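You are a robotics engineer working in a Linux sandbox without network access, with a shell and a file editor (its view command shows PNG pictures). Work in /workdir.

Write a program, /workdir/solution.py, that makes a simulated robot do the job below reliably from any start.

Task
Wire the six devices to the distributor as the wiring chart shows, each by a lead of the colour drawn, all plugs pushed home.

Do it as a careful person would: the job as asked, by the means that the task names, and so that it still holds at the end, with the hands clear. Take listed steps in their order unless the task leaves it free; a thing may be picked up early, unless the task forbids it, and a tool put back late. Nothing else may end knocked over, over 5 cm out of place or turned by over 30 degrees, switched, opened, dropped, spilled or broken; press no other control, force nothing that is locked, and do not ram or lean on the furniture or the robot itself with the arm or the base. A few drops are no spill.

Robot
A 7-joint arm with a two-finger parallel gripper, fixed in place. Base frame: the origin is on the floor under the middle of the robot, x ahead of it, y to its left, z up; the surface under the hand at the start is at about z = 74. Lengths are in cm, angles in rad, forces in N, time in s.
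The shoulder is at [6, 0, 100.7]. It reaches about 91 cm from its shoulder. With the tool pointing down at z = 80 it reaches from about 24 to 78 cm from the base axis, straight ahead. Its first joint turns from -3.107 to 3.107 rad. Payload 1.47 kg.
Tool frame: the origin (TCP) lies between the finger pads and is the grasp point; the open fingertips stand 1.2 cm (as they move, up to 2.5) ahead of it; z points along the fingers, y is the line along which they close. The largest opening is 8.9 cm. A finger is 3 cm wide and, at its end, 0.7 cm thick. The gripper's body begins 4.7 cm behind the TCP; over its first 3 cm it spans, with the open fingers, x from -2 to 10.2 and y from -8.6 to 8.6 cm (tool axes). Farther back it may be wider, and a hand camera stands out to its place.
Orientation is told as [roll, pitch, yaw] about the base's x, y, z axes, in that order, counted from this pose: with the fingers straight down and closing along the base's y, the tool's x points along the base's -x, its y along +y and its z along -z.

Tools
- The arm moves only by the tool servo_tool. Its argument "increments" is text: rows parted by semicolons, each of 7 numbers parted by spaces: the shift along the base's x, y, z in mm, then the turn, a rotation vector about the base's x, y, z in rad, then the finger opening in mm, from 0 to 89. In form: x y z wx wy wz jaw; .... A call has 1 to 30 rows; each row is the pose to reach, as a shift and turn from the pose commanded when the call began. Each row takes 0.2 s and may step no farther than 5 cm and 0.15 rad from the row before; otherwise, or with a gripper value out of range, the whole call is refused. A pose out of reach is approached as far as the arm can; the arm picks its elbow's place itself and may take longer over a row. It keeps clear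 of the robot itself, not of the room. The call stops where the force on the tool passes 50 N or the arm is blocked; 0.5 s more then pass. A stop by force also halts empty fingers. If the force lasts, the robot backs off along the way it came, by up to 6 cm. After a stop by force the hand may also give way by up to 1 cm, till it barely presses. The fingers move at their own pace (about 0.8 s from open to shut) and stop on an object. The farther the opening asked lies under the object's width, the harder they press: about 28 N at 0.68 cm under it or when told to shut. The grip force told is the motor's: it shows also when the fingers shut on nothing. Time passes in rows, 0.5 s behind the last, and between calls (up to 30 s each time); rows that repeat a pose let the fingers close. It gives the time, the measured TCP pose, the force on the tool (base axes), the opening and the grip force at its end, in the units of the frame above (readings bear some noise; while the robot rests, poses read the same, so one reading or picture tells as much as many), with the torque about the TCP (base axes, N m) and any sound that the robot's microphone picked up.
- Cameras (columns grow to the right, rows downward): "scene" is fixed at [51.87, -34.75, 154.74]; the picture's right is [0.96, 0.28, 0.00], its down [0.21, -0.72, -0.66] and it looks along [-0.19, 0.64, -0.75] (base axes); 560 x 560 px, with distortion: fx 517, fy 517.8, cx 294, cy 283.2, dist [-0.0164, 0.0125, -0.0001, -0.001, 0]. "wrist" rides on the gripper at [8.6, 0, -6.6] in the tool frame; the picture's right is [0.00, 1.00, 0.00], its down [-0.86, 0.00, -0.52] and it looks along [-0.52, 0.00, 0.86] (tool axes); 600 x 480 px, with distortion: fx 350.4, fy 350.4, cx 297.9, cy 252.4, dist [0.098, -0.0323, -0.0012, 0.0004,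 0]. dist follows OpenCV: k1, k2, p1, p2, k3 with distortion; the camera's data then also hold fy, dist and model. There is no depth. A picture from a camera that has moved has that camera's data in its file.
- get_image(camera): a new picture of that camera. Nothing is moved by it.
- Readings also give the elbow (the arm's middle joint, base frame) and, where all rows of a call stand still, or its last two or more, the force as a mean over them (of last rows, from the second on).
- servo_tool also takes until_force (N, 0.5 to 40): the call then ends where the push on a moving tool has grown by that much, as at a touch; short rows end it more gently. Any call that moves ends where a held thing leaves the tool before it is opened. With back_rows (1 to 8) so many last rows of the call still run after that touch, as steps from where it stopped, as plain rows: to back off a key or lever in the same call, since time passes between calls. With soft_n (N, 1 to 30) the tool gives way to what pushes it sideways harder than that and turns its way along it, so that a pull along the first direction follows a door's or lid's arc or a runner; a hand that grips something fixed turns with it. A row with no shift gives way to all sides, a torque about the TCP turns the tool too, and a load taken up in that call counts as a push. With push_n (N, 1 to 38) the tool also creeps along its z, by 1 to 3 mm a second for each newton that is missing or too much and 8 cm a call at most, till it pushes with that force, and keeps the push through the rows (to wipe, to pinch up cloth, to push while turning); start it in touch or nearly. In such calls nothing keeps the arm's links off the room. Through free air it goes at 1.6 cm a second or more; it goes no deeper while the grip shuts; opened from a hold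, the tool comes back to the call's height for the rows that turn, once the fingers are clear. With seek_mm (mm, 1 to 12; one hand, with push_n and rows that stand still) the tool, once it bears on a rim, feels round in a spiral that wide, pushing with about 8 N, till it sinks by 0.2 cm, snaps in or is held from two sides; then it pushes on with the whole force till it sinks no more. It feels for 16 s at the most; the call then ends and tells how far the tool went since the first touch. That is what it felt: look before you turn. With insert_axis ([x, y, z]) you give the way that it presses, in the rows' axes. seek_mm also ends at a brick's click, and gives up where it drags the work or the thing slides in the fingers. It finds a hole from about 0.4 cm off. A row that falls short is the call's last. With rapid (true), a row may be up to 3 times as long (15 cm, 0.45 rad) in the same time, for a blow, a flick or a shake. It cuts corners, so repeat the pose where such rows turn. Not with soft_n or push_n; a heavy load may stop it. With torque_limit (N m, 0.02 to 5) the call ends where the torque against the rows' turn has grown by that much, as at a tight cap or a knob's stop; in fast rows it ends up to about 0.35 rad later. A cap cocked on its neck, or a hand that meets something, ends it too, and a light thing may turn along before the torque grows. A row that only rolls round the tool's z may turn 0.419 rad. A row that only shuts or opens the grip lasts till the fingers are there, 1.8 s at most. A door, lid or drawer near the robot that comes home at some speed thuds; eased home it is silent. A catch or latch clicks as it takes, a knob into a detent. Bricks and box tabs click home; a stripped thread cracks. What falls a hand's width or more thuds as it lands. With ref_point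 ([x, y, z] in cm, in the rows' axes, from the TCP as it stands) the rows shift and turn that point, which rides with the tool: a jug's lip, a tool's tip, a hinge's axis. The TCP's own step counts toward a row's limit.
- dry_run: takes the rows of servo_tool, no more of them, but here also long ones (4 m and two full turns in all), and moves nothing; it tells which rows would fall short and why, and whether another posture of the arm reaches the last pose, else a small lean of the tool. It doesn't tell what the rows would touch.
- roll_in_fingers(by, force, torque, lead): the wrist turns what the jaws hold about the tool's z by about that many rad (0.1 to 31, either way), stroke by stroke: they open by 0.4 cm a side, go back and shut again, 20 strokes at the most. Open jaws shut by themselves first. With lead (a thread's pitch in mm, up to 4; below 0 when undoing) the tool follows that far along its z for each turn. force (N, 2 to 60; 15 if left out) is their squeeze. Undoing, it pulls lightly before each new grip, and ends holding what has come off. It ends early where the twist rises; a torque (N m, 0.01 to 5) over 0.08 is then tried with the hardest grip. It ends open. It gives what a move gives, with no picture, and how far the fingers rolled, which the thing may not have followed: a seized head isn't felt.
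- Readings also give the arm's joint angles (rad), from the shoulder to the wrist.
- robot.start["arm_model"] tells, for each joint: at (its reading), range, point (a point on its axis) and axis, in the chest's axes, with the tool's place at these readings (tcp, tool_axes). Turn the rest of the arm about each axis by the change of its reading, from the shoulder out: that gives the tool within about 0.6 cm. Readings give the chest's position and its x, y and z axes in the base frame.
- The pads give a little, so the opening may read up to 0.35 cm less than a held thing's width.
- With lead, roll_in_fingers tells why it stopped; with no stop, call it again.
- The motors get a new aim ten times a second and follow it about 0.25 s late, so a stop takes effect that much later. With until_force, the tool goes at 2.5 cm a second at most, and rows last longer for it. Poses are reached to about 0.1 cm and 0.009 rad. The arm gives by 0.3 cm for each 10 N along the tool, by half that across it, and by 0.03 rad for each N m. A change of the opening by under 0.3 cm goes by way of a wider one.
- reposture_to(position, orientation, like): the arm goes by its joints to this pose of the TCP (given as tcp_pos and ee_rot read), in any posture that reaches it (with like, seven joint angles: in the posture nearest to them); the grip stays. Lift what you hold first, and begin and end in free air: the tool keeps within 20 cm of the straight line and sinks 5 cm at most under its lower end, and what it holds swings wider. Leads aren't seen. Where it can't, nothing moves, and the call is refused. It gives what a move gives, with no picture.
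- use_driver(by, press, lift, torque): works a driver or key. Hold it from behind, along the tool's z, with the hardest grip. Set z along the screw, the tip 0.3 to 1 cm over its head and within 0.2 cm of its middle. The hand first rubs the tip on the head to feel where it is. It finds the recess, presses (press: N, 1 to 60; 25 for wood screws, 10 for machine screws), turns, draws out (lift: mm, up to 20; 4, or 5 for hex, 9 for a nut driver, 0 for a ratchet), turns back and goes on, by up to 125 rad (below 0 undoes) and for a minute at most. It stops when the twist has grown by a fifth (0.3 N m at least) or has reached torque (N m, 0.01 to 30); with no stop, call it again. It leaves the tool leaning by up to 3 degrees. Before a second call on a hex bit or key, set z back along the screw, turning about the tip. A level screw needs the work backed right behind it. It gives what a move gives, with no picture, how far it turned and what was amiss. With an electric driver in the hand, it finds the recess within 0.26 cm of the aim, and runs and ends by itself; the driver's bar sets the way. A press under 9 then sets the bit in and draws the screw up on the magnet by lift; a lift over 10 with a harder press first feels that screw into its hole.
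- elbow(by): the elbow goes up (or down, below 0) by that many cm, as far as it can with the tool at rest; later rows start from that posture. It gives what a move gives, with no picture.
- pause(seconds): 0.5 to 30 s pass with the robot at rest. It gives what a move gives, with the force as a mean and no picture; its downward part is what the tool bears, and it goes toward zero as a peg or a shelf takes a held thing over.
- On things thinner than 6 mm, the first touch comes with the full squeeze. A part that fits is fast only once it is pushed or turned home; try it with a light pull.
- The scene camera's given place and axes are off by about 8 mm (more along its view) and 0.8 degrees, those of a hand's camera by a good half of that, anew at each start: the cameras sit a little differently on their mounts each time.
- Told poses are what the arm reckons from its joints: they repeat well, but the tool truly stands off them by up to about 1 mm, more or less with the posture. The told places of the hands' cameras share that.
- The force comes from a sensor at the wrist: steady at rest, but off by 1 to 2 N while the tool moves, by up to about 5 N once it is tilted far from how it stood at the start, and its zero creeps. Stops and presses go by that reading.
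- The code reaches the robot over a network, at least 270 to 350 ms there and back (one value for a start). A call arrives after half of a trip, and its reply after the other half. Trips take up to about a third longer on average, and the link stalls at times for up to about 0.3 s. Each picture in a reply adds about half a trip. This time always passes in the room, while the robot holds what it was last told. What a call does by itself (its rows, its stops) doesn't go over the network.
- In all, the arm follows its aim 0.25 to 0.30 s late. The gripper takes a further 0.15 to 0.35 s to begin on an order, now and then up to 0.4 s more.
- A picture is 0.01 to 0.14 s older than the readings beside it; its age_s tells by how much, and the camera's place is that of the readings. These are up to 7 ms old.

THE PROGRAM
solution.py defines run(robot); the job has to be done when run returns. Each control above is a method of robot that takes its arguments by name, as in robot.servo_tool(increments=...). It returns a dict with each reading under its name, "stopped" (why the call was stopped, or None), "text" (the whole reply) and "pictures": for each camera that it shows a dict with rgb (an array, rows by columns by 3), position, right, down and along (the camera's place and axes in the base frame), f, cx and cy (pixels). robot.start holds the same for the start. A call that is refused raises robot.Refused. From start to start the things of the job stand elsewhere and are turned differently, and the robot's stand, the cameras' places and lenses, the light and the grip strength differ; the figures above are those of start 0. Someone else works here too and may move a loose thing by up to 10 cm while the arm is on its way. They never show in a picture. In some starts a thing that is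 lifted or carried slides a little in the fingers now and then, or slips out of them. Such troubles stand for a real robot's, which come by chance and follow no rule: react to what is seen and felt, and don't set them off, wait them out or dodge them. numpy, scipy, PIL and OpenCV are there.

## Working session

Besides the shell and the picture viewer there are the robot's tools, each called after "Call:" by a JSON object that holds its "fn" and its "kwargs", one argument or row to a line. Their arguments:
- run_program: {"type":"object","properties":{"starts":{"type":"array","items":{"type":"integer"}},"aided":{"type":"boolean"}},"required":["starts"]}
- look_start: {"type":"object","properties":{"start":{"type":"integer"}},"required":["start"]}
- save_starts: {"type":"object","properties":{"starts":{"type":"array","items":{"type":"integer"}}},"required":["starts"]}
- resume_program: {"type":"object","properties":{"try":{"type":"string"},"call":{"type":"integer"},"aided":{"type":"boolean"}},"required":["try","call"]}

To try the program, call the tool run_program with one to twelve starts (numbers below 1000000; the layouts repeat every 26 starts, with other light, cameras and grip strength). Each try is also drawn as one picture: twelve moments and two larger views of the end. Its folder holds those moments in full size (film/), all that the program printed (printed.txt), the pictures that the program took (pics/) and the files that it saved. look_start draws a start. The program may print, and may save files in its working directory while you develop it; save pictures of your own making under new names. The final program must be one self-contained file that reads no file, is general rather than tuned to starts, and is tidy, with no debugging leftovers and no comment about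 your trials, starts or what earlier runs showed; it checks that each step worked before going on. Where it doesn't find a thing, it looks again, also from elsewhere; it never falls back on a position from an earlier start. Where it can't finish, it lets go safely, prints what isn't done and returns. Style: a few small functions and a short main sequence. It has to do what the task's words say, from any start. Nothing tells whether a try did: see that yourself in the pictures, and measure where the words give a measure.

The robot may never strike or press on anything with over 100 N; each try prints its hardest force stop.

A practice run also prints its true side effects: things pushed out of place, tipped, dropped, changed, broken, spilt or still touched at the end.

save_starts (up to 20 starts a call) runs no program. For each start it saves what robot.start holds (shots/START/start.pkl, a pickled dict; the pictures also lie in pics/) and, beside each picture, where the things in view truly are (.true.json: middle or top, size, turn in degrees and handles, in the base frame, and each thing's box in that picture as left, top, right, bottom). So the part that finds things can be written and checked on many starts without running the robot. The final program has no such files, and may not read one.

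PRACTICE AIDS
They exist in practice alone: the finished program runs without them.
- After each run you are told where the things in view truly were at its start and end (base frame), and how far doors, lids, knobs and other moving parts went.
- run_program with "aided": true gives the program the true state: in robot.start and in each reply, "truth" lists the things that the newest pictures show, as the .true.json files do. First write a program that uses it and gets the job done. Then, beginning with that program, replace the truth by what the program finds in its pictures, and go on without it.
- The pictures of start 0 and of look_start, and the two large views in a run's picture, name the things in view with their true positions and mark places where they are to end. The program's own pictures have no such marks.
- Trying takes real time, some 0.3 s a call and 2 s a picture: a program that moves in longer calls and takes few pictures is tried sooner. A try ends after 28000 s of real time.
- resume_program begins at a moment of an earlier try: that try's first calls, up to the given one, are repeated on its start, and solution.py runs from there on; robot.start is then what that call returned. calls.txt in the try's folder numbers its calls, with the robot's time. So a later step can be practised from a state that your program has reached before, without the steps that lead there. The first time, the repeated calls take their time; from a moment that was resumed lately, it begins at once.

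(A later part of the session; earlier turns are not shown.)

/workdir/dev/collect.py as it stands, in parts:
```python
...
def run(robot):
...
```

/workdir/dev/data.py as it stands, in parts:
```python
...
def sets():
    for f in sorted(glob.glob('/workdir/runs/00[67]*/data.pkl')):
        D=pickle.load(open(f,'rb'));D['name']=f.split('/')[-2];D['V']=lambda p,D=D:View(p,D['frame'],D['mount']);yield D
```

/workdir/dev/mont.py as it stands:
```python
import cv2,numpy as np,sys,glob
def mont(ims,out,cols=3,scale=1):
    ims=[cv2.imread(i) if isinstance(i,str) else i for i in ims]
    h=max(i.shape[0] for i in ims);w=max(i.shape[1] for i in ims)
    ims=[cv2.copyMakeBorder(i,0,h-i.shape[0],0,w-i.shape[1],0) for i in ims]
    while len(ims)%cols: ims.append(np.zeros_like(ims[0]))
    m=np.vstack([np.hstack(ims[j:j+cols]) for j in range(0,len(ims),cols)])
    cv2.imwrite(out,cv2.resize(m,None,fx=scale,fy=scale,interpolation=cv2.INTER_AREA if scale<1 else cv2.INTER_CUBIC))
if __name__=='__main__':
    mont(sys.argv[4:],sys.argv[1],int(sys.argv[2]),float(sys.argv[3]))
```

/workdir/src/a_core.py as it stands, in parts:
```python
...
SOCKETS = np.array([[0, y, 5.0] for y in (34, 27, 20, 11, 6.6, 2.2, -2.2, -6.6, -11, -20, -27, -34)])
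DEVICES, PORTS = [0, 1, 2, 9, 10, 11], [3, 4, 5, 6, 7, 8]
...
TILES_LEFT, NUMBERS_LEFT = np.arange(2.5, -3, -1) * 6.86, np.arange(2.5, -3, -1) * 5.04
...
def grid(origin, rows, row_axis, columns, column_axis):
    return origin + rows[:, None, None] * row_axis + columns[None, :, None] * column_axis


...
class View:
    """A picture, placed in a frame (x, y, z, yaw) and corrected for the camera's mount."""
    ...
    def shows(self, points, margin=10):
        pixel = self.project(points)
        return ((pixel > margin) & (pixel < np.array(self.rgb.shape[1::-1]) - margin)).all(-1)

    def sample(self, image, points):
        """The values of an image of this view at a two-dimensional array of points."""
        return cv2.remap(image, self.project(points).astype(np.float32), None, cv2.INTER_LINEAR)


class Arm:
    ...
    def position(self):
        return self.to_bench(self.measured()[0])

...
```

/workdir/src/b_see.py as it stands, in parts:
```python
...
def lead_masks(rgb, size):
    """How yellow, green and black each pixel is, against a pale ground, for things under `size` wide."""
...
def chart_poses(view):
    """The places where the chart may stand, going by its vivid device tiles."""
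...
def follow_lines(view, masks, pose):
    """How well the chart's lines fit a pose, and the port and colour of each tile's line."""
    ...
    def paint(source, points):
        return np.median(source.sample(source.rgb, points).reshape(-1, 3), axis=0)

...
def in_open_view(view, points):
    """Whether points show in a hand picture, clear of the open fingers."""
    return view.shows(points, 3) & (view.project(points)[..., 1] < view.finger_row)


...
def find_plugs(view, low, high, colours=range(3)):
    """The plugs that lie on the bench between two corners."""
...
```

```bash
cd /workdir && cat src/b_see.py && cat dev/data.py && cat /tmp/t.py
```

```text
# ---------------------------------------------------------------- the chart

def ramp(values, low, high):
    return np.clip((values - low) / (high - low), 0, 1)


def lead_masks(rgb, size):
    """How yellow, green and black each pixel is, against a pale ground, for things under `size` wide."""
    image = cv2.GaussianBlur(rgb.astype(np.float32), (0, 0), 0.7) + 1
    pale = image[(image.min(2) > 0.6 * image.max(2)) & (image[..., 0] > 0.5 * np.percentile(image, 85))]
    red, green, blue = cv2.split(image / np.median(unit(pale), axis=0))
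    yellow = ramp((np.minimum(red, green) - blue) / red, 0.15, 0.45)
    leaf = ramp((green - np.maximum(red, blue)) / green, 0.08, 0.25)
    kernel = np.ones((int(size) | 1,) * 2, np.uint8)
    ground = cv2.morphologyEx(cv2.blur(np.minimum(red, blue), (7, 7)), cv2.MORPH_CLOSE, kernel)
    black = ramp((2 * red - blue) / ground, 0.75, 0.3) * (1 - yellow) * (1 - leaf)
    return np.dstack([yellow, leaf, black]).astype(np.float32)


def chart_points(pose, left, up):
    """Points of a chart whose foot stands at (x, y, yaw)."""
    axes = turned(pose[2], -CHART_LEAN)
    return np.append(pose[:2], 0) + left[..., None] * axes[:, 1] + up[..., None] * axes[:, 2]


def chart_poses(view):
    """The places where the chart may stand, going by its vivid device tiles."""
    height, back = TILE_UP * np.cos(CHART_LEAN), TILE_UP * np.sin(CHART_LEAN)
    places = grid(height * Z, np.arange(12, 42, 0.1), X, np.arange(-40, 40, 0.1), Y)
    tiles = []
    for mask in cv2.split(view.sample(vivid_masks(view.rgb)[..., :4].astype(np.uint8), places)):
        outlines, _ = cv2.findContours(cv2.erode(mask, np.ones((3, 7))), cv2.RETR_EXTERNAL, cv2.CHAIN_APPROX_NONE)
        solid = [outline for outline in outlines if cv2.contourArea(outline) > 300]
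        if solid:
            column, row = cv2.minAreaRect(np.concatenate(solid))[0]
            tiles.append(places[int(row), int(column)])
    if len(tiles) < 3:
        return []
    tiles = np.array(sorted(tiles, key=lambda tile: tile[1]))
    yaw = -np.arctan(np.polyfit(tiles[:, 1], tiles[:, 0], 1)[0])
    return [np.append((tiles[1] - turned(yaw) @ [back + x, left + y, 0])[:2], yaw + turn)
            for left, x, y, turn in product(TILES_LEFT, (-0.8, -0.4, 0, 0.4, 0.8), (-0.3, 0, 0.3), (-0.02, 0, 0.02))]


def follow_lines(view, masks, pose):
    """How well the chart's lines fit a pose, and the port and colour of each tile's line."""
    part = np.linspace(0, 1, 25)
    left = (TILES_LEFT[:, None, None] * (1 - part) + NUMBERS_LEFT[:, None] * part).reshape(36, -1)
    points = chart_points(pose, left, np.interp(part, [0, 1], BENDS_UP))
    cover = view.sample(masks, points).mean(1).reshape(6, 6, 3)
    tiles, ports = linear_sum_assignment(-cover.max(2))
    fits = cover.max(2)[tiles, ports]
    return (fits.mean() + fits.min()) / 2, pose, ports, cover[tiles, ports].argmax(1)


def match_devices(arm, view, pose, sightings):
    """For each tile of the chart, the socket of the device that has its colour."""
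    def paint(source, points):
        return np.median(source.sample(source.rgb, points).reshape(-1, 3), axis=0)

    def relative(colours):
        colours = np.array(colours)
        return np.c_[unit(colours), 0.3 * np.log(colours.sum(1) / colours.sum(1).mean())]

    across, along = np.meshgrid(np.linspace(-1.8, 1.8, 9), [-2.6, -2.2, 2.2, 2.6])
    tiles = [paint(view, chart_points(pose, left + across, TILE_UP + along)) for left in TILES_LEFT]
    top = grid(RAIL_TOP * Z, np.linspace(0.4, 4, 9), X, np.linspace(-2, 2, 9), Y)
    devices = []
    for socket in DEVICES:
        views = [View(picture, arm.frame, arm.mount) for picture, index, _ in sightings if index == socket]
        nearest = min(views + [view], key=lambda seen: abs(seen.position[1] - SOCKETS[socket, 1]))
        devices.append(paint(nearest, top + SOCKETS[socket] * Y))
    _, order = linear_sum_assignment(np.linalg.norm(relative(tiles)[:, None] - relative(devices), axis=2))
    return [DEVICES[index] for index in order]


def read_chart(arm, sightings):
    """The connections drawn, each as (colour, its two sockets from left to right)."""
    for x, y in ((-3, -2), (-5, 6), (-5, -10), (0, 14), (0, -18)):
        view = arm.look_from([x, y, 52], [0, 0.85, 0])
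        masks = lead_masks(view.rgb, 31)
        readings = [follow_lines(view, masks, pose) for pose in chart_poses(view)]
        fit, pose, ports, colours = max(readings, key=lambda reading: reading[0], default=[0] * 4)
        if fit > 0.65:
            devices = match_devices(arm, view, pose, sightings)
            return [(colour, sorted((device, PORTS[port]))) for colour, device, port in zip(colours, devices, ports)]
    raise Failed("the wiring chart could not be read")


# ---------------------------------------------------------------- plugs

@dataclass
class Plug:
    colour: int
    centre: np.ndarray
    heading: float
    rise: float = 0.0
    fit: float = 1.0

    @property
    def axes(self):
        return turned(self.heading, self.rise)

    def at(self, along):
        return self.centre + along * self.axes[:, 0]


def plug_radius(along):
    return np.interp(along, [-2.76, -2.75, -1.66, -1.65, 1.65, 1.66, 2.75, 2.76],
                     [0.22, 0.28, 0.5, PLUG_RADIUS, PLUG_RADIUS, 0.44, 0.44, -0.1])


def plug_pattern(colour, along, across):
    """Weights that sum the colour masks round a plug to 1, and those of anything else to less."""
    outside = np.abs(across) - plug_radius(along)
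    inside = outside < 0
    own, black = np.eye(3)[colour], np.eye(3)[2]
    parts = ((inside & (along > 1.65), 0.3 * black),
             (inside & (along > -1.65) & (along < 0.45), 0.4 * own),
             (inside & (along > -2.75) & (along < -1.65), 0.2 * black),
             (inside & (along < -2.75), 0.1 * own),
             (inside & (along > 0.55) & (along < 1.55), -0.15 * black),
             (~inside & (along > 1.65) & (np.abs(across) < 0.8), -0.3 * np.maximum(own, black)),
             (~inside & (np.abs(along) < 1.65) & (outside < 0.35), -0.25 * own),
             (~inside & (along < -1.65) & (outside < 0.35), -0.2 * np.maximum(own, black)))
    within = (along > -3.4) & (along < 3.15)
    return sum((part & within)[..., None] * weight / (part & within).sum() for part, weight in parts)


def bench_masks(view):
    """The view's colour masks, worked out once."""
    if view.masks is None:
        view.masks = lead_masks(view.rgb, 4.0 * view.picture["f"] / min(view.position[2], 38))
    return view.masks


def in_open_view(view, points):
    """Whether points show in a hand picture, clear of the open fingers."""
    return view.shows(points, 3) & (view.project(points)[..., 1] < view.finger_row)


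def plug_fit(view, plug):
    """How well a view shows a plug at a pose, up to 1."""
    axis = plug.axes[:, 0]
    side = unit(np.cross(view.position - plug.centre, axis))
    bulge = np.sqrt(np.maximum(plug_radius(ALONG).clip(0) ** 2 - ACROSS ** 2, 0))
    points = plug.centre + np.dstack([ALONG, ACROSS, bulge]) @ [axis, side, np.cross(axis, side)]
    return float((view.sample(bench_masks(view), points) * PATTERNS[plug.colour]).sum())


def refine(views, plug, free):
    """The plug moved to its best fit; `free` are the steps allowed in (x, y, z, heading, rise)."""
    def moved(amounts):
        change = amounts @ free
        return replace(plug, centre=plug.centre + change[:3], heading=plug.heading + change[3],
                       rise=plug.rise + change[4])

    def misfit(amounts):
        return -np.mean([plug_fit(view, moved(amounts)) for view in views])

    start = np.vstack([np.zeros(len(free)), np.eye(len(free))])
    best = minimize(misfit, start[0], method="Nelder-Mead",
                    options=dict(initial_simplex=start, xatol=0.05, fatol=0.002))
    return replace(moved(best.x), fit=-best.fun)


def find_plugs(view, low, high, colours=range(3)):
    """The plugs that lie on the bench between two corners."""
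    step = 0.15
    places = grid(PLUG_RADIUS * Z, np.arange(low[0] - 4, high[0] + 4, step), X,
                  np.arange(low[1] - 4, high[1] + 4, step), Y)
    visible = in_open_view(view, places) & (places[..., 0] < 0)
    masks = cv2.split(view.sample(bench_masks(view), places) * visible[..., None])
    wanted = ((places[..., :2] >= low[:2]) & (places[..., :2] <= high[:2])).all(2)
    ticks = np.arange(-24, 25) * step
    headings = np.arange(-np.pi, np.pi, np.pi / 24)
    plugs = []
    for colour in colours:
        scores = []
        for heading in headings:
            along, across, _ = np.moveaxis(grid(0, ticks, X, ticks, Y) @ turned(heading), -1, 0)
            pattern = plug_pattern(colour, along, across)
            scores.append(sum(cv2.filter2D(masks[c], -1, pattern[..., c]) for c in {colour, 2}))
        best, turn = np.max(scores, axis=0), np.argmax(scores, axis=0)
        peaks = (best > 0.33) & (best == cv2.dilate(best, np.ones((9, 9)))) & wanted
        plugs += [refine([view], Plug(colour, place, heading), LYING)
                  for place, heading in zip(places[peaks], headings[turn[peaks]])]
    return [plug for plug in plugs if in_open_view(view, np.array([plug.at(3), plug.at(-3)])).all()]


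def distinct(plugs):
    """The plugs by falling fit, without those that stand in a better one's place."""
    kept = []
    for plug in sorted(plugs, key=lambda plug: -plug.fit):
        offsets = [np.abs((plug.centre - other.centre) @ other.axes) for other in kept]
        if not any(along < 3.8 and across < 1.0 for along, across, _ in offsets):
            kept.append(plug)
    return kept


ALONG, ACROSS = np.meshgrid(np.arange(-3.375, 3.15, 0.05), np.arange(-1.075, 1.1, 0.05))
PATTERNS = [plug_pattern(colour, ALONG, ACROSS) for colour in range(3)]
ANYHOW = np.diag([0.15, 0.15, 0.15, 0.06, 0.06])
LYING = ANYHOW[[0, 1, 3]]


import sys,glob,pickle,time;sys.path.insert(0,'/workdir/dev')
from mont import mont
exec(''.join(open(f).read() for f in sorted(glob.glob('/workdir/src/*.py'))))
np.set_printoptions(precision=2,suppress=True,linewidth=200)
def sets():
    for f in sorted(glob.glob('/workdir/runs/00[67]*/data.pkl')):
        D=pickle.load(open(f,'rb'));D['name']=f.split('/')[-2];D['V']=lambda p,D=D:View(p,D['frame'],D['mount']);yield D
exec(open('dev/data.py').read())
ims=[];ch=[]
for D in sets():
  class A: frame=D['frame'];mount=D['mount'];look_from=lambda s,a,b:D['V'](D['chart'])
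  v=A().look_from(0,0);m=lead_masks(v.rgb,31)
  r=max([follow_lines(v,m,p) for p in chart_poses(v)],key=lambda r:r[0])
  print(D['name'],round(r[0],2),r[1],[(int(c),s) for c,s in read_chart(A(),D['sight'])])
  t=time.time();P=[]
  for p in D['survey']:
    v=D['V'](p);y=v.position[1];P+=find_plugs(v,np.array([-34,y-24]),np.array([0,y+24]))
  P=distinct(P)
  print('  ',round(time.time()-t,1),[np.array([p.fit for p in P if p.colour==c]) for c in range(3)])
  for T,pics in D['close']:
    V=[D['V'](p) for p in pics];c=(T['centre']-D['frame'][:3])@turned(D['frame'][3]);h=wrap(np.radians(T['yaw']+90)-D['frame'][3]);col=COLOURS.index(T['name'].split()[0])
    s=min(P,key=lambda p:np.linalg.norm(p.centre-c))
    q=distinct(find_plugs(V[0],c-1.5,c+1.5,[col]))[0];q=refine(V,q,ANYHOW)
    print('    ',col,(s.centre-c)[:2],round(s.heading-h,2),'|',round(q.fit,2),(q.centre-c)@turned(h),round(q.heading-h,2),round(np.degrees(q.rise),1),90-T['tilt'])
  v=D['V'](D['close'][0][1][0]);ims.append((bench_masks(v)[:340]*255).astype(np.uint8))
  v=D['V'](D['survey'][1]);im=(bench_masks(v)[:380]*255).astype(np.uint8);im[int(v.finger_row)]=255;ch.append(im)
mont(ims[1:3]+ims[7:8]+ch[:6],'tmp/m0.png',3)
```

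```bash
cd /workdir && python3 - <<'E'
s=open('src/b_see.py').read()
old=s[s.index("    devices = []\n    for socket in DEVICES:"):s.index("    _, order = linear_sum")]
new='''    views = [View(picture, arm.frame, arm.mount) for picture, _, _ in sightings]
    devices = []
    for socket in SOCKETS[DEVICES]:
        clear = [seen for seen in views if seen.shows(top + socket * Y, 3).all()]
        nearest = min(clear, key=lambda seen: abs(seen.position[1] - socket[1]), default=view)
        devices.append(paint(nearest, top + socket * Y))
'''
s=s.replace(old,new).replace("colours = np.array(colours)\n","colours = np.array(colours) + 1\n")
open('src/b_see.py','w').write(s)
E
python3 /tmp/t.py
```

```text
006_start27 0.78 [13.8  -8.32  0.04] [(0, [0, 4]), (1, [1, 6]), (2, [2, 3]), (0, [5, 9]), (2, [8, 10]), (1, [7, 11])]
   6.9 [array([0.79, 0.77, 0.77, 0.77]), array([0.75, 0.72, 0.69, 0.66]), array([0.8 , 0.77, 0.77, 0.76, 0.54, 0.53, 0.53, 0.52, 0.47, 0.46, 0.43, 0.43, 0.42, 0.42, 0.39, 0.38, 0.3 ])]
     1 [-0.07 -0.14] -0.0 | 0.73 [-0.06 -0.1   0.13] 0.0 -2.9 2
     1 [-0.1  -0.12] -0.0 | 0.71 [-0.09 -0.06  0.15] 0.0 -1.7 0
     2 [-0.16  0.  ] -0.0 | 0.69 [-0.11 -0.03  0.08] -0.0 -0.7 0
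     2 [-0.16 -0.02] -0.01 | 0.71 [-0.1  -0.03  0.13] -0.0 -0.6 0
006_start28 0.82 [12.34  5.47 -0.08] [(0, [0, 4]), (1, [1, 6]), (2, [2, 3]), (0, [5, 9]), (2, [8, 10]), (1, [7, 11])]
   7.7 [array([0.76, 0.76, 0.75, 0.74]), array([0.81, 0.79, 0.78, 0.77, 0.32]), array([0.79, 0.78, 0.77, 0.75, 0.52, 0.51, 0.5 , 0.5 , 0.49, 0.49, 0.46, 0.43, 0.41, 0.4 , 0.39, 0.38, 0.38, 0.38, 0.37, 0.37, 0.36])]
     0 [-0.15  0.06] 0.01 | 0.75 [-0.16  0.08  0.04] 0.01 -1.8 0
     2 [-0.27  0.02] 0.01 | 0.66 [-0.29  0.02 -0.  ] 0.01 -0.5 0
     0 [-0.24  0.01] 0.0 | 0.73 [-0.26  0.03 -0.02] 0.0 -2.0 0
     2 [-0.18  0.05] 0.0 | 0.69 [-0.2   0.03  0.01] 0.0 -1.0 0
006_start30 0.86 [11.61 -2.48  0.11] [(0, [0, 4]), (1, [1, 6]), (2, [2, 3]), (0, [5, 9]), (2, [8, 10]), (1, [7, 11])]
   7.4 [array([0.78, 0.78, 0.74, 0.71, 0.39]), array([0.82, 0.8 , 0.8 , 0.78]), array([0.8 , 0.78, 0.77, 0.77, 0.55, 0.53, 0.53, 0.53, 0.41, 0.4 , 0.39, 0.37, 0.37, 0.36, 0.36, 0.35])]
     0 [-0.05  0.03] -0.0 | 0.74 [-0.02  0.    0.17] -0.0 -1.3 0
     1 [-0.04  0.08] -0.01 | 0.74 [0.01 0.07 0.18] -0.01 -1.1 0
     0 [0.02 0.02] 0.01 | 0.77 [ 0.05 -0.01  0.15] 0.01 -1.2 0
     1 [-0.04  0.08] 0.0 | 0.7 [0.02 0.03 0.1 ] 0.0 -1.4 0
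006_start38 0.77 [12.13 -6.81 -0.07] [(0, [0, 4]), (1, [1, 6]), (2, [2, 3]), (0, [5, 9]), (2, [8, 10]), (1, [7, 11])]
   7.9 [array([0.73, 0.73, 0.7 , 0.69]), array([0.8 , 0.79, 0.77, 0.77]), array([0.77, 0.77, 0.76, 0.72, 0.52, 0.52, 0.51, 0.51, 0.43, 0.43, 0.42, 0.41, 0.37, 0.37, 0.37, 0.34, 0.34, 0.32])]
     0 [0.19 0.19] -0.0 | 0.75 [0.18 0.03 0.18] -0.01 -1.6 0
     0 [0.23 0.16] 0.0 | 0.76 [ 0.23 -0.04  0.19] -0.01 -1.7 0
     2 [ 0.16 -0.02] 0.01 | 0.69 [ 0.14 -0.1   0.17] 0.01 0.0 0
     2 [0.2  0.01] 0.01 | 0.7 [ 0.19 -0.04  0.19] 0.0 -2.0 2
007_start31 0.73 [10.66 10.47  0.02] [(0, [0, 4]), (1, [1, 6]), (2, [2, 3]), (0, [5, 9]), (2, [8, 10]), (1, [7, 11])]
   7.7 [array([0.78, 0.77, 0.76, 0.75]), array([0.8 , 0.79, 0.78, 0.73, 0.37]), array([0.78, 0.78, 0.76, 0.76, 0.52, 0.51, 0.51, 0.5 , 0.45, 0.44, 0.43, 0.41, 0.41])]
     0 [ 0.02 -0.01] -0.0 | 0.75 [0.1  0.01 0.23] -0.0 -1.5 0
     0 [-0.05  0.01] 0.0 | 0.75 [0.04 0.04 0.19] -0.0 -1.4 0
     2 [-0.02  0.  ] 0.0 | 0.67 [0.06 0.01 0.25] 0.0 -0.6 0
     2 [0.02 0.02] 0.01 | 0.67 [0.07 0.01 0.27] 0.0 -0.4 0
007_start35 0.67 [11.75 -6.16 -0.1 ] [(0, [0, 4]), (1, [1, 6]), (2, [2, 3]), (0, [5, 9]), (2, [8, 10]), (1, [7, 11])]
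   7.5 [array([0.74, 0.74, 0.73, 0.72]), array([0.78, 0.77, 0.76, 0.76]), array([0.78, 0.77, 0.76, 0.71, 0.53, 0.53, 0.52, 0.52, 0.51, 0.42, 0.39, 0.39, 0.38, 0.34, 0.34, 0.32])]
     1 [-0.05 -0.12] 0.01 | 0.75 [-0.   -0.08  0.06] 0.01 -1.0 0
     1 [-0.05 -0.07] 0.0 | 0.75 [-0.04  0.03  0.04] 0.01 -1.0 0
     0 [-0.05 -0.02] -0.01 | 0.79 [-0.01 -0.03  0.07] -0.01 -1.4 0
     0 [-0.1   0.03] -0.01 | 0.78 [-0.06 -0.03  0.1 ] -0.0 -1.2 0
007_start41 0.73 [11.31  5.66 -0.06] [(0, [0, 4]), (1, [1, 6]), (2, [2, 3]), (0, [5, 9]), (2, [8, 10]), (1, [7, 11])]
   8.3 [array([0.74, 0.73, 0.72, 0.7 ]), array([0.79, 0.79, 0.78, 0.77]), array([0.76, 0.75, 0.75, 0.74, 0.51, 0.5 , 0.5 , 0.49, 0.47, 0.41, 0.38, 0.38, 0.37, 0.37, 0.35, 0.35, 0.32, 0.31])]
     0 [0.12 0.03] 0.01 | 0.75 [0.07 0.02 0.08] 0.01 -1.2 0
     0 [0.11 0.06] -0.0 | 0.77 [0.05 0.01 0.05] -0.01 -1.6 0
     1 [ 0.02 -0.  ] -0.0 | 0.75 [ 0.   -0.04  0.07] -0.0 -1.2 0
     1 [0.02 0.1 ] 0.0 | 0.74 [0.03 0.03 0.06] -0.0 -1.3 0
007_start48 0.85 [14.3   2.51 -0.02] [(0, [0, 4]), (1, [1, 6]), (2, [2, 3]), (0, [5, 9]), (2, [8, 10]), (1, [7, 11])]
   8.9 [array([0.76, 0.75, 0.72, 0.69]), array([0.81, 0.78, 0.77, 0.77]), array([0.79, 0.77, 0.76, 0.75, 0.51, 0.5 , 0.49, 0.49, 0.48, 0.45, 0.45, 0.44, 0.42, 0.41, 0.4 , 0.39, 0.39, 0.38, 0.37, 0.37, 0.35])]
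     2 [-0.02  0.1 ] -0.0 | 0.68 [-0.09  0.03  0.01] -0.0 -0.6 0
     2 [0.   0.05] 0.0 | 0.69 [-0.05  0.02 -0.01] 0.0 -0.7 0
     0 [0.01 0.02] 0.01 | 0.73 [-0.07  0.02  0.05] 0.01 -1.4 0
     0 [0.03 0.03] 0.01 | 0.68 [-0.05  0.04  0.  ] 0.01 -1.2 0
007_start50 0.82 [11.29  7.81 -0.02] [(0, [0, 4]), (1, [1, 6]), (2, [2, 3]), (0, [5, 9]), (2, [8, 10]), (1, [7, 11])]
   8.3 [array([0.77, 0.76, 0.71, 0.69]), array([0.8 , 0.78, 0.76, 0.76]), array([0.76, 0.76, 0.74, 0.72, 0.49, 0.48, 0.48, 0.47, 0.44, 0.42, 0.42, 0.41, 0.4 , 0.39, 0.39, 0.38, 0.37, 0.37, 0.35, 0.32])]
     0 [0.03 0.04] 0.01 | 0.78 [0.05 0.03 0.13] 0.0 -1.6 0
     2 [0.01 0.01] -0.0 | 0.69 [ 0.07 -0.02  0.15] -0.0 -0.5 0
     2 [-0.09  0.04] 0.0 | 0.69 [-0.02 -0.01  0.22] 0.0 -0.4 0
     2 [-0.01 -0.03] 0.0 | 0.66 [ 0.03 -0.03  0.15] 0.01 -0.3 0
007_start51 0.85 [ 13.28 -13.68   0.09] [(0, [0, 4]), (1, [1, 6]), (2, [2, 3]), (0, [5, 9]), (2, [8, 10]), (1, [7, 11])]
   8.1 [array([0.77, 0.75, 0.73, 0.72]), array([0.79, 0.79, 0.79, 0.76]), array([0.77, 0.77, 0.77, 0.76, 0.53, 0.52, 0.51, 0.41, 0.37, 0.37, 0.36, 0.36, 0.36, 0.35])]
     0 [ 0.03 -0.05] -0.01 | 0.79 [ 0.05 -0.02  0.1 ] -0.0 -1.4 0
     2 [0.07 0.  ] 0.0 | 0.73 [0.   0.05 0.06] 0.01 -0.6 0
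     0 [0.04 0.02] 0.01 | 0.79 [0.05 0.04 0.09] 0.01 -1.5 0
     0 [ 0.03 -0.04] -0.0 | 0.8 [ 0.07 -0.03  0.12] -0.0 -1.2 0
```

View /workdir/tmp/m0.png

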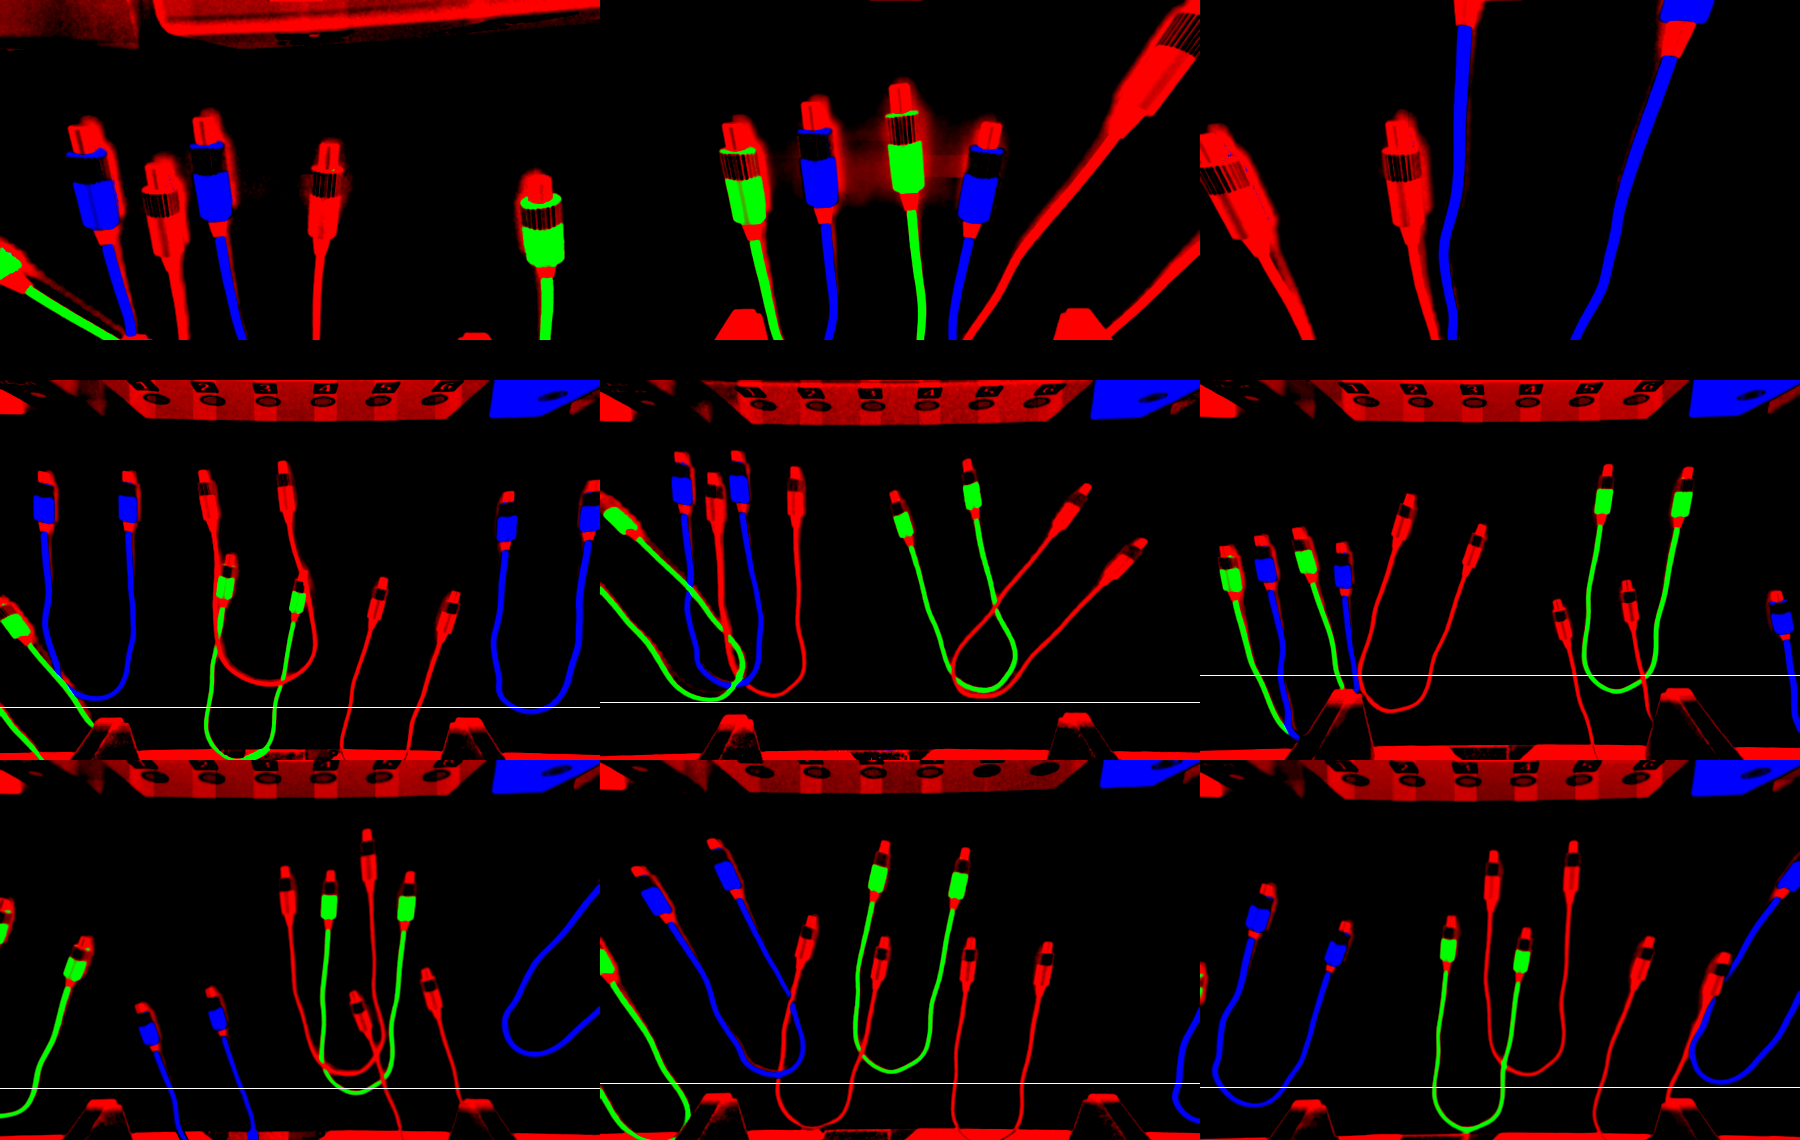

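```bash
cd /workdir && cat > /tmp/t2.py <<'E'
exec(open('dev/data.py').read())
ims=[]
for D in sets():
  places=grid(0.3*Z,np.arange(2,-36,-0.1),X,np.arange(55,-52,-0.1),Y)
  out=np.zeros(places.shape,np.uint8);best=np.full(places.shape[:2],1e9)
  for p in D['survey']:
    v=D['V'](p);d=np.abs(places[...,1]-v.position[1])+1e3*~in_open_view(v,places)
    im=v.sample(v.rgb,places);m=d<best;out[m]=im[m];best=np.minimum(best,d)
  cv2.putText(out,D['name'],(5,20),0,0.6,(255,0,0),2)
  ims.append(out)
mont(ims[:8],'tmp/m1.png',2,0.9)
E
python3 /tmp/t2.py; cat dev/collect.py
```

```text
import pickle
def run(robot):
    np.set_printoptions(precision=3,suppress=True,linewidth=200)
    arm=Arm(robot); truth={}
    gi=robot.get_image
    def get(**k):
        r=gi(**k)
        for t in r.get('truth',[]):
            if 'plug' in t['name']: truth[(t['name'],tuple(t['centre']))]=t
        r['pictures'][k['camera']]['truth']=r.get('truth')
        return r
    robot.get_image=get
    f0=spot_rail(View(robot.start['pictures']['scene'],np.zeros(4)))
    s=locate_rail(arm)
    print(f0-arm.frame,arm.frame,arm.mount,len(s),round(fit_frame(arm,s),2),arm.shoulder)
    D=dict(sight=s,frame=arm.frame,mount=arm.mount)
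    arm.unwind()
    D['chart']=arm.look_from([-3,-2,52],[0,.85,0]).picture
    print(arm.reading['joint angles'],arm.reading['stopped'])
    D['survey']=[]
    for y in (30,0,-28):
        D['survey'].append(arm.look_from([-11,y,38],[0,.3,0]).picture);arm.unwind()
    D['close']=[]
    T=[t for t in truth.values()]
    P=np.array([arm.to_bench(t['centre']) for t in T])
    d=np.sort(np.linalg.norm(P[:,None]-P[None],axis=2)+100*(np.linalg.norm(P[:,None]-P[None],axis=2)<.5),1)[:,0]
    for k in np.argsort(d)[:4]:
        h=wrap(np.radians(T[k]['yaw']+90)-arm.frame[3]);R=turned(h)
        D['close'].append((T[k],[arm.look_from(P[k]+R@[4.5,y,16],[h,0.05,0]).picture for y in (-4,4)]))
        if arm.reading['stopped']: print(arm.reading['text'].split('\n')[12:])
    D['truth']=T
    pickle.dump(D,open('data.pkl','wb'))
```

View /workdir/tmp/m1.png

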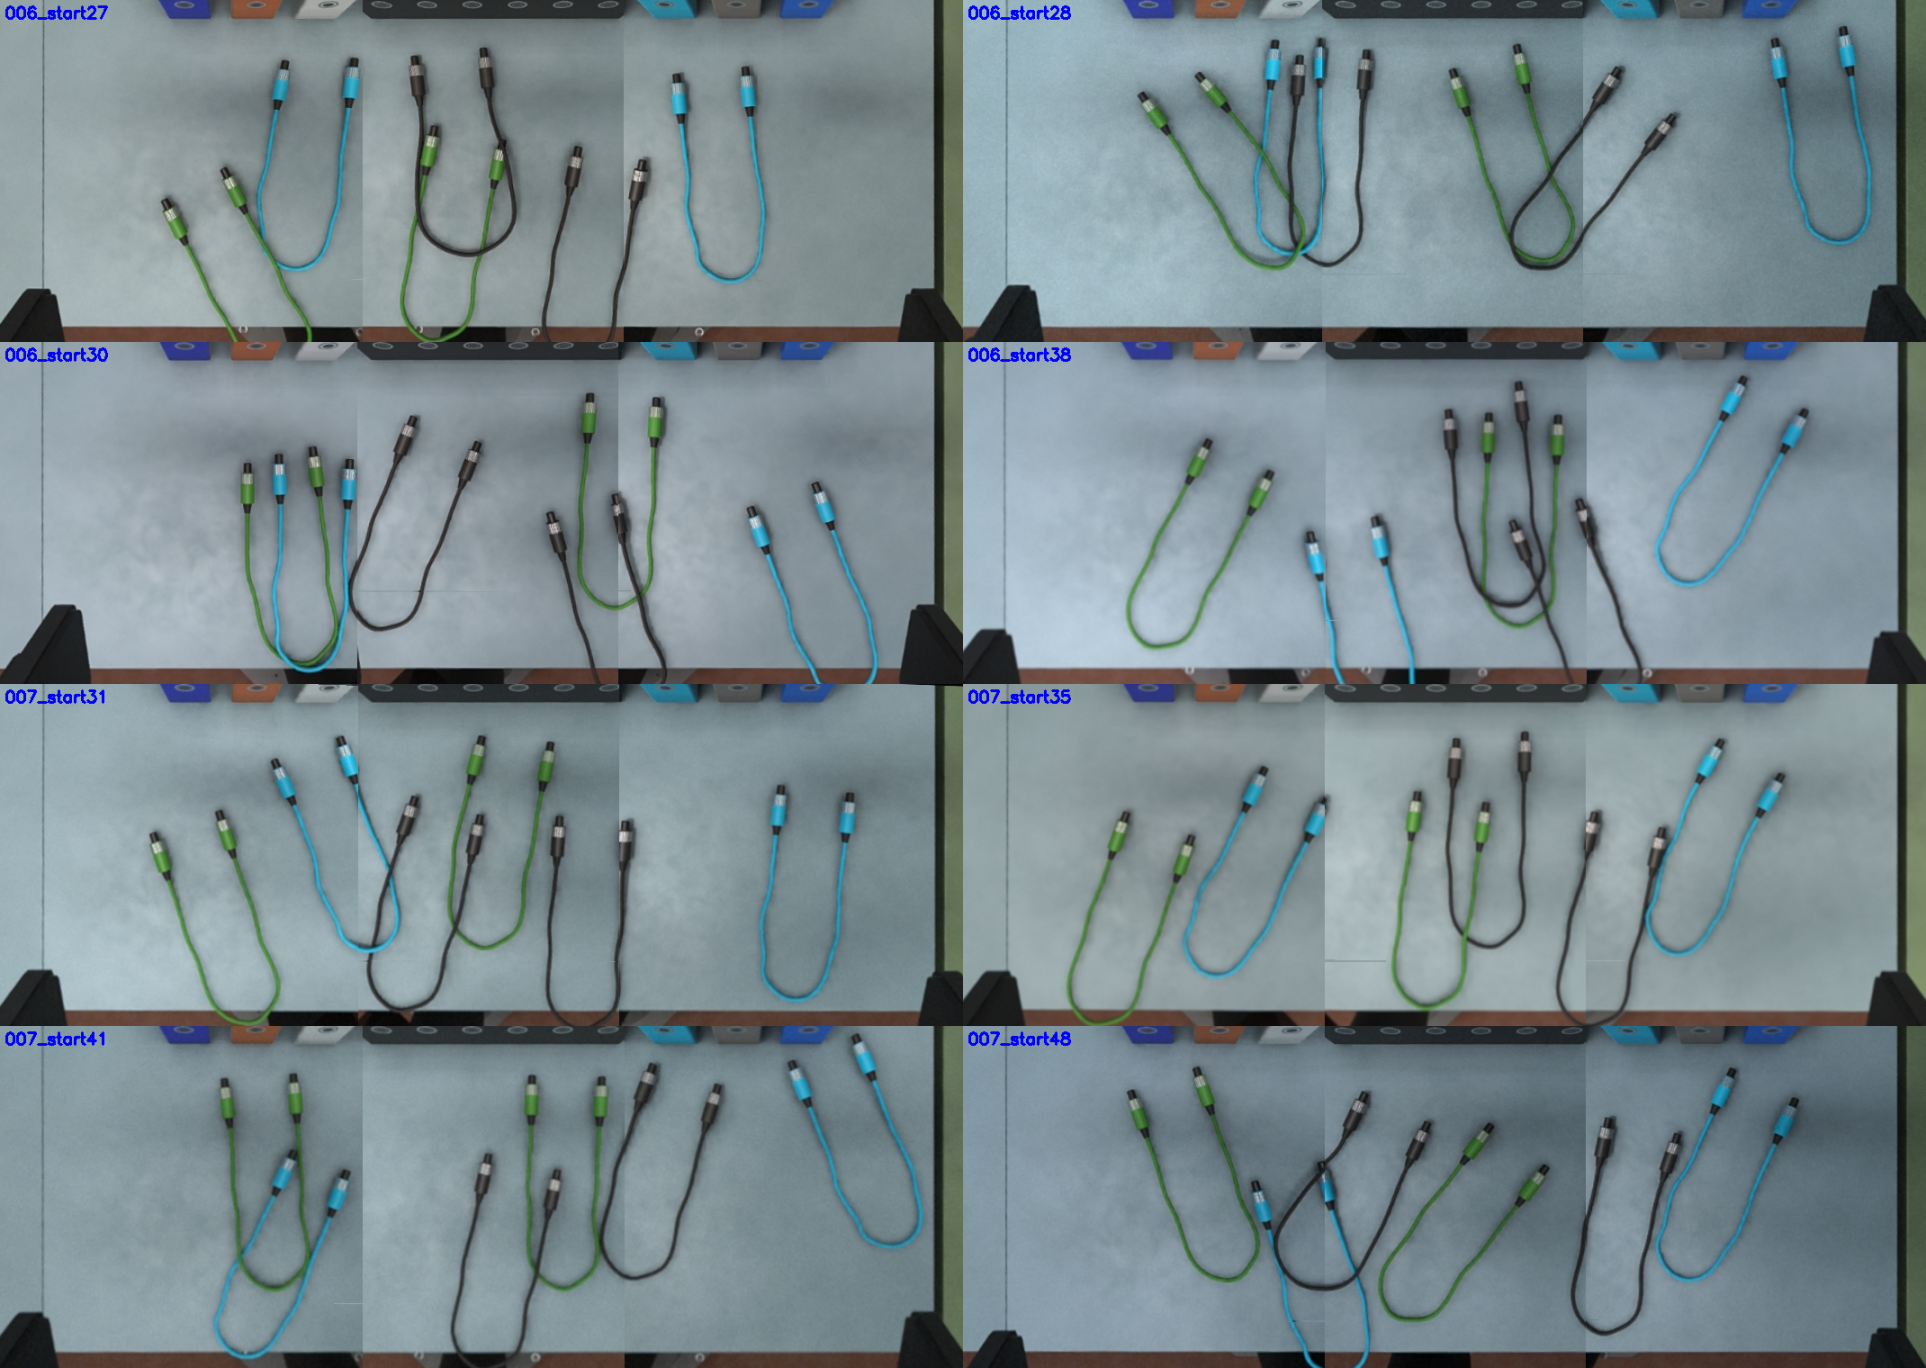

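```bash
cd /workdir && cat dev/mont.py && cat > /tmp/t3.py <<'E'
exec(open('dev/data.py').read())
import cProfile,pstats
R=[]
for D in sets():
  v=D['V'](D['chart']);m=lead_masks(v.rgb,31)
  r=max([follow_lines(v,m,p) for p in chart_poses(v)],key=lambda r:r[0])
  mb=cv2.GaussianBlur(m,(0,0),1)
  T0,N0,B0=TILES_LEFT,NUMBERS_LEFT,BENDS_UP
  def f(a):
    global BENDS_UP
    BENDS_UP=(B0[0]+a[3],B0[1]+a[4])
    x=-follow_lines(v,mb,r[1]+a[:3]*[1,1,.05])[0];BENDS_UP=B0;return x
  b=minimize(f,np.zeros(5),method='Nelder-Mead',options=dict(initial_simplex=np.vstack([np.zeros(5),.3*np.eye(5)])))
  c=minimize(lambda a:-follow_lines(v,m,r[1]+a*[1,1,.05])[0],np.zeros(3),method='Nelder-Mead',options=dict(initial_simplex=np.vstack([np.zeros(3),.3*np.eye(3)])))
  rs=[follow_lines(v,m,p) for p in chart_poses(v)]
  wrong=max(x[0] for x in rs if tuple(x[2])!=tuple(r[2]) or tuple(x[3])!=tuple(r[3]))
  print(D['name'],round(r[0],2),b.x,round(-c.fun,2),c.x,'wrong',round(wrong,2))
v=D['V'](D['survey'][1])
cProfile.run('find_plugs(v,np.array([-34,-24]),np.array([0,24]))','/tmp/p');pstats.Stats('/tmp/p').sort_stats('cumtime').print_stats(12)
E
python3 /tmp/t3.py
```

```text
import cv2,numpy as np,sys,glob
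def mont(ims,out,cols=3,scale=1):
    ims=[cv2.imread(i) if isinstance(i,str) else i for i in ims]
    h=max(i.shape[0] for i in ims);w=max(i.shape[1] for i in ims)
    ims=[cv2.copyMakeBorder(i,0,h-i.shape[0],0,w-i.shape[1],0) for i in ims]
    while len(ims)%cols: ims.append(np.zeros_like(ims[0]))
    m=np.vstack([np.hstack(ims[j:j+cols]) for j in range(0,len(ims),cols)])
    cv2.imwrite(out,cv2.resize(m,None,fx=scale,fy=scale,interpolation=cv2.INTER_AREA if scale<1 else cv2.INTER_CUBIC))
if __name__=='__main__':
    mont(sys.argv[4:],sys.argv[1],int(sys.argv[2]),float(sys.argv[3]))
006_start27 0.78 [-0.24  0.01 -0.13  0.53  0.2 ] 0.88 [ 0.08 -0.02 -0.15] wrong 0.4
006_start28 0.82 [-0.12 -0.15  0.13  0.39 -0.07] 0.88 [-0.01 -0.09  0.04] wrong 0.36
006_start30 0.86 [-0.2   0.02 -0.12  0.46  0.07] 0.88 [ 0.01  0.07 -0.17] wrong 0.36
006_start38 0.77 [-0.5   0.03 -0.01  0.83  0.41] 0.84 [ 0.   -0.02 -0.08] wrong 0.33
007_start31 0.73 [-0.41 -0.01 -0.24  0.73  0.33] 0.86 [ 0.01  0.11 -0.26] wrong 0.37
007_start35 0.67 [-0.06  0.15  0.07  0.33 -0.11] 0.84 [ 0.03  0.18 -0.  ] wrong 0.34
007_start41 0.73 [-0.43  0.09 -0.23  0.56  0.19] 0.81 [-0.15  0.18 -0.31] wrong 0.34
007_start48 0.85 [-0.54 -0.04  0.06  0.8   0.36] 0.87 [-0.01  0.02  0.03] wrong 0.39
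007_start50 0.82 [-0.42  0.07 -0.26  0.66  0.24] 0.88 [-0.03  0.17 -0.31] wrong 0.37
007_start51 0.85 [-0.51  0.17 -0.12  0.79  0.41] 0.87 [ 0.03  0.08 -0.17] wrong 0.35
Wed Dec 23 11:26:33 2026    /tmp/p

         467221 function calls in 2.812 seconds

   Ordered by: cumulative time
   List reduced from 185 to 12 due to restriction <12>

   ncalls  tottime  percall  cumtime  percall filename:lineno(function)
        1    0.000    0.000    2.812    2.812 {built-in method builtins.exec}
        1    0.000    0.000    2.812    2.812 <string>:1(<module>)
        1    0.012    0.012    2.812    2.812 <string>:479(find_plugs)
      288    0.014    0.000    1.609    0.006 {built-in method builtins.sum}
      384    0.001    0.000    1.552    0.004 <string>:495(<genexpr>)
      240    1.550    0.006    1.550    0.006 {filter2D}
       32    0.001    0.000    0.956    0.030 <string>:463(refine)
     1532    0.006    0.000    0.907    0.001 <string>:470(misfit)
     1532    0.134    0.000    0.865    0.001 <string>:454(plug_fit)
```

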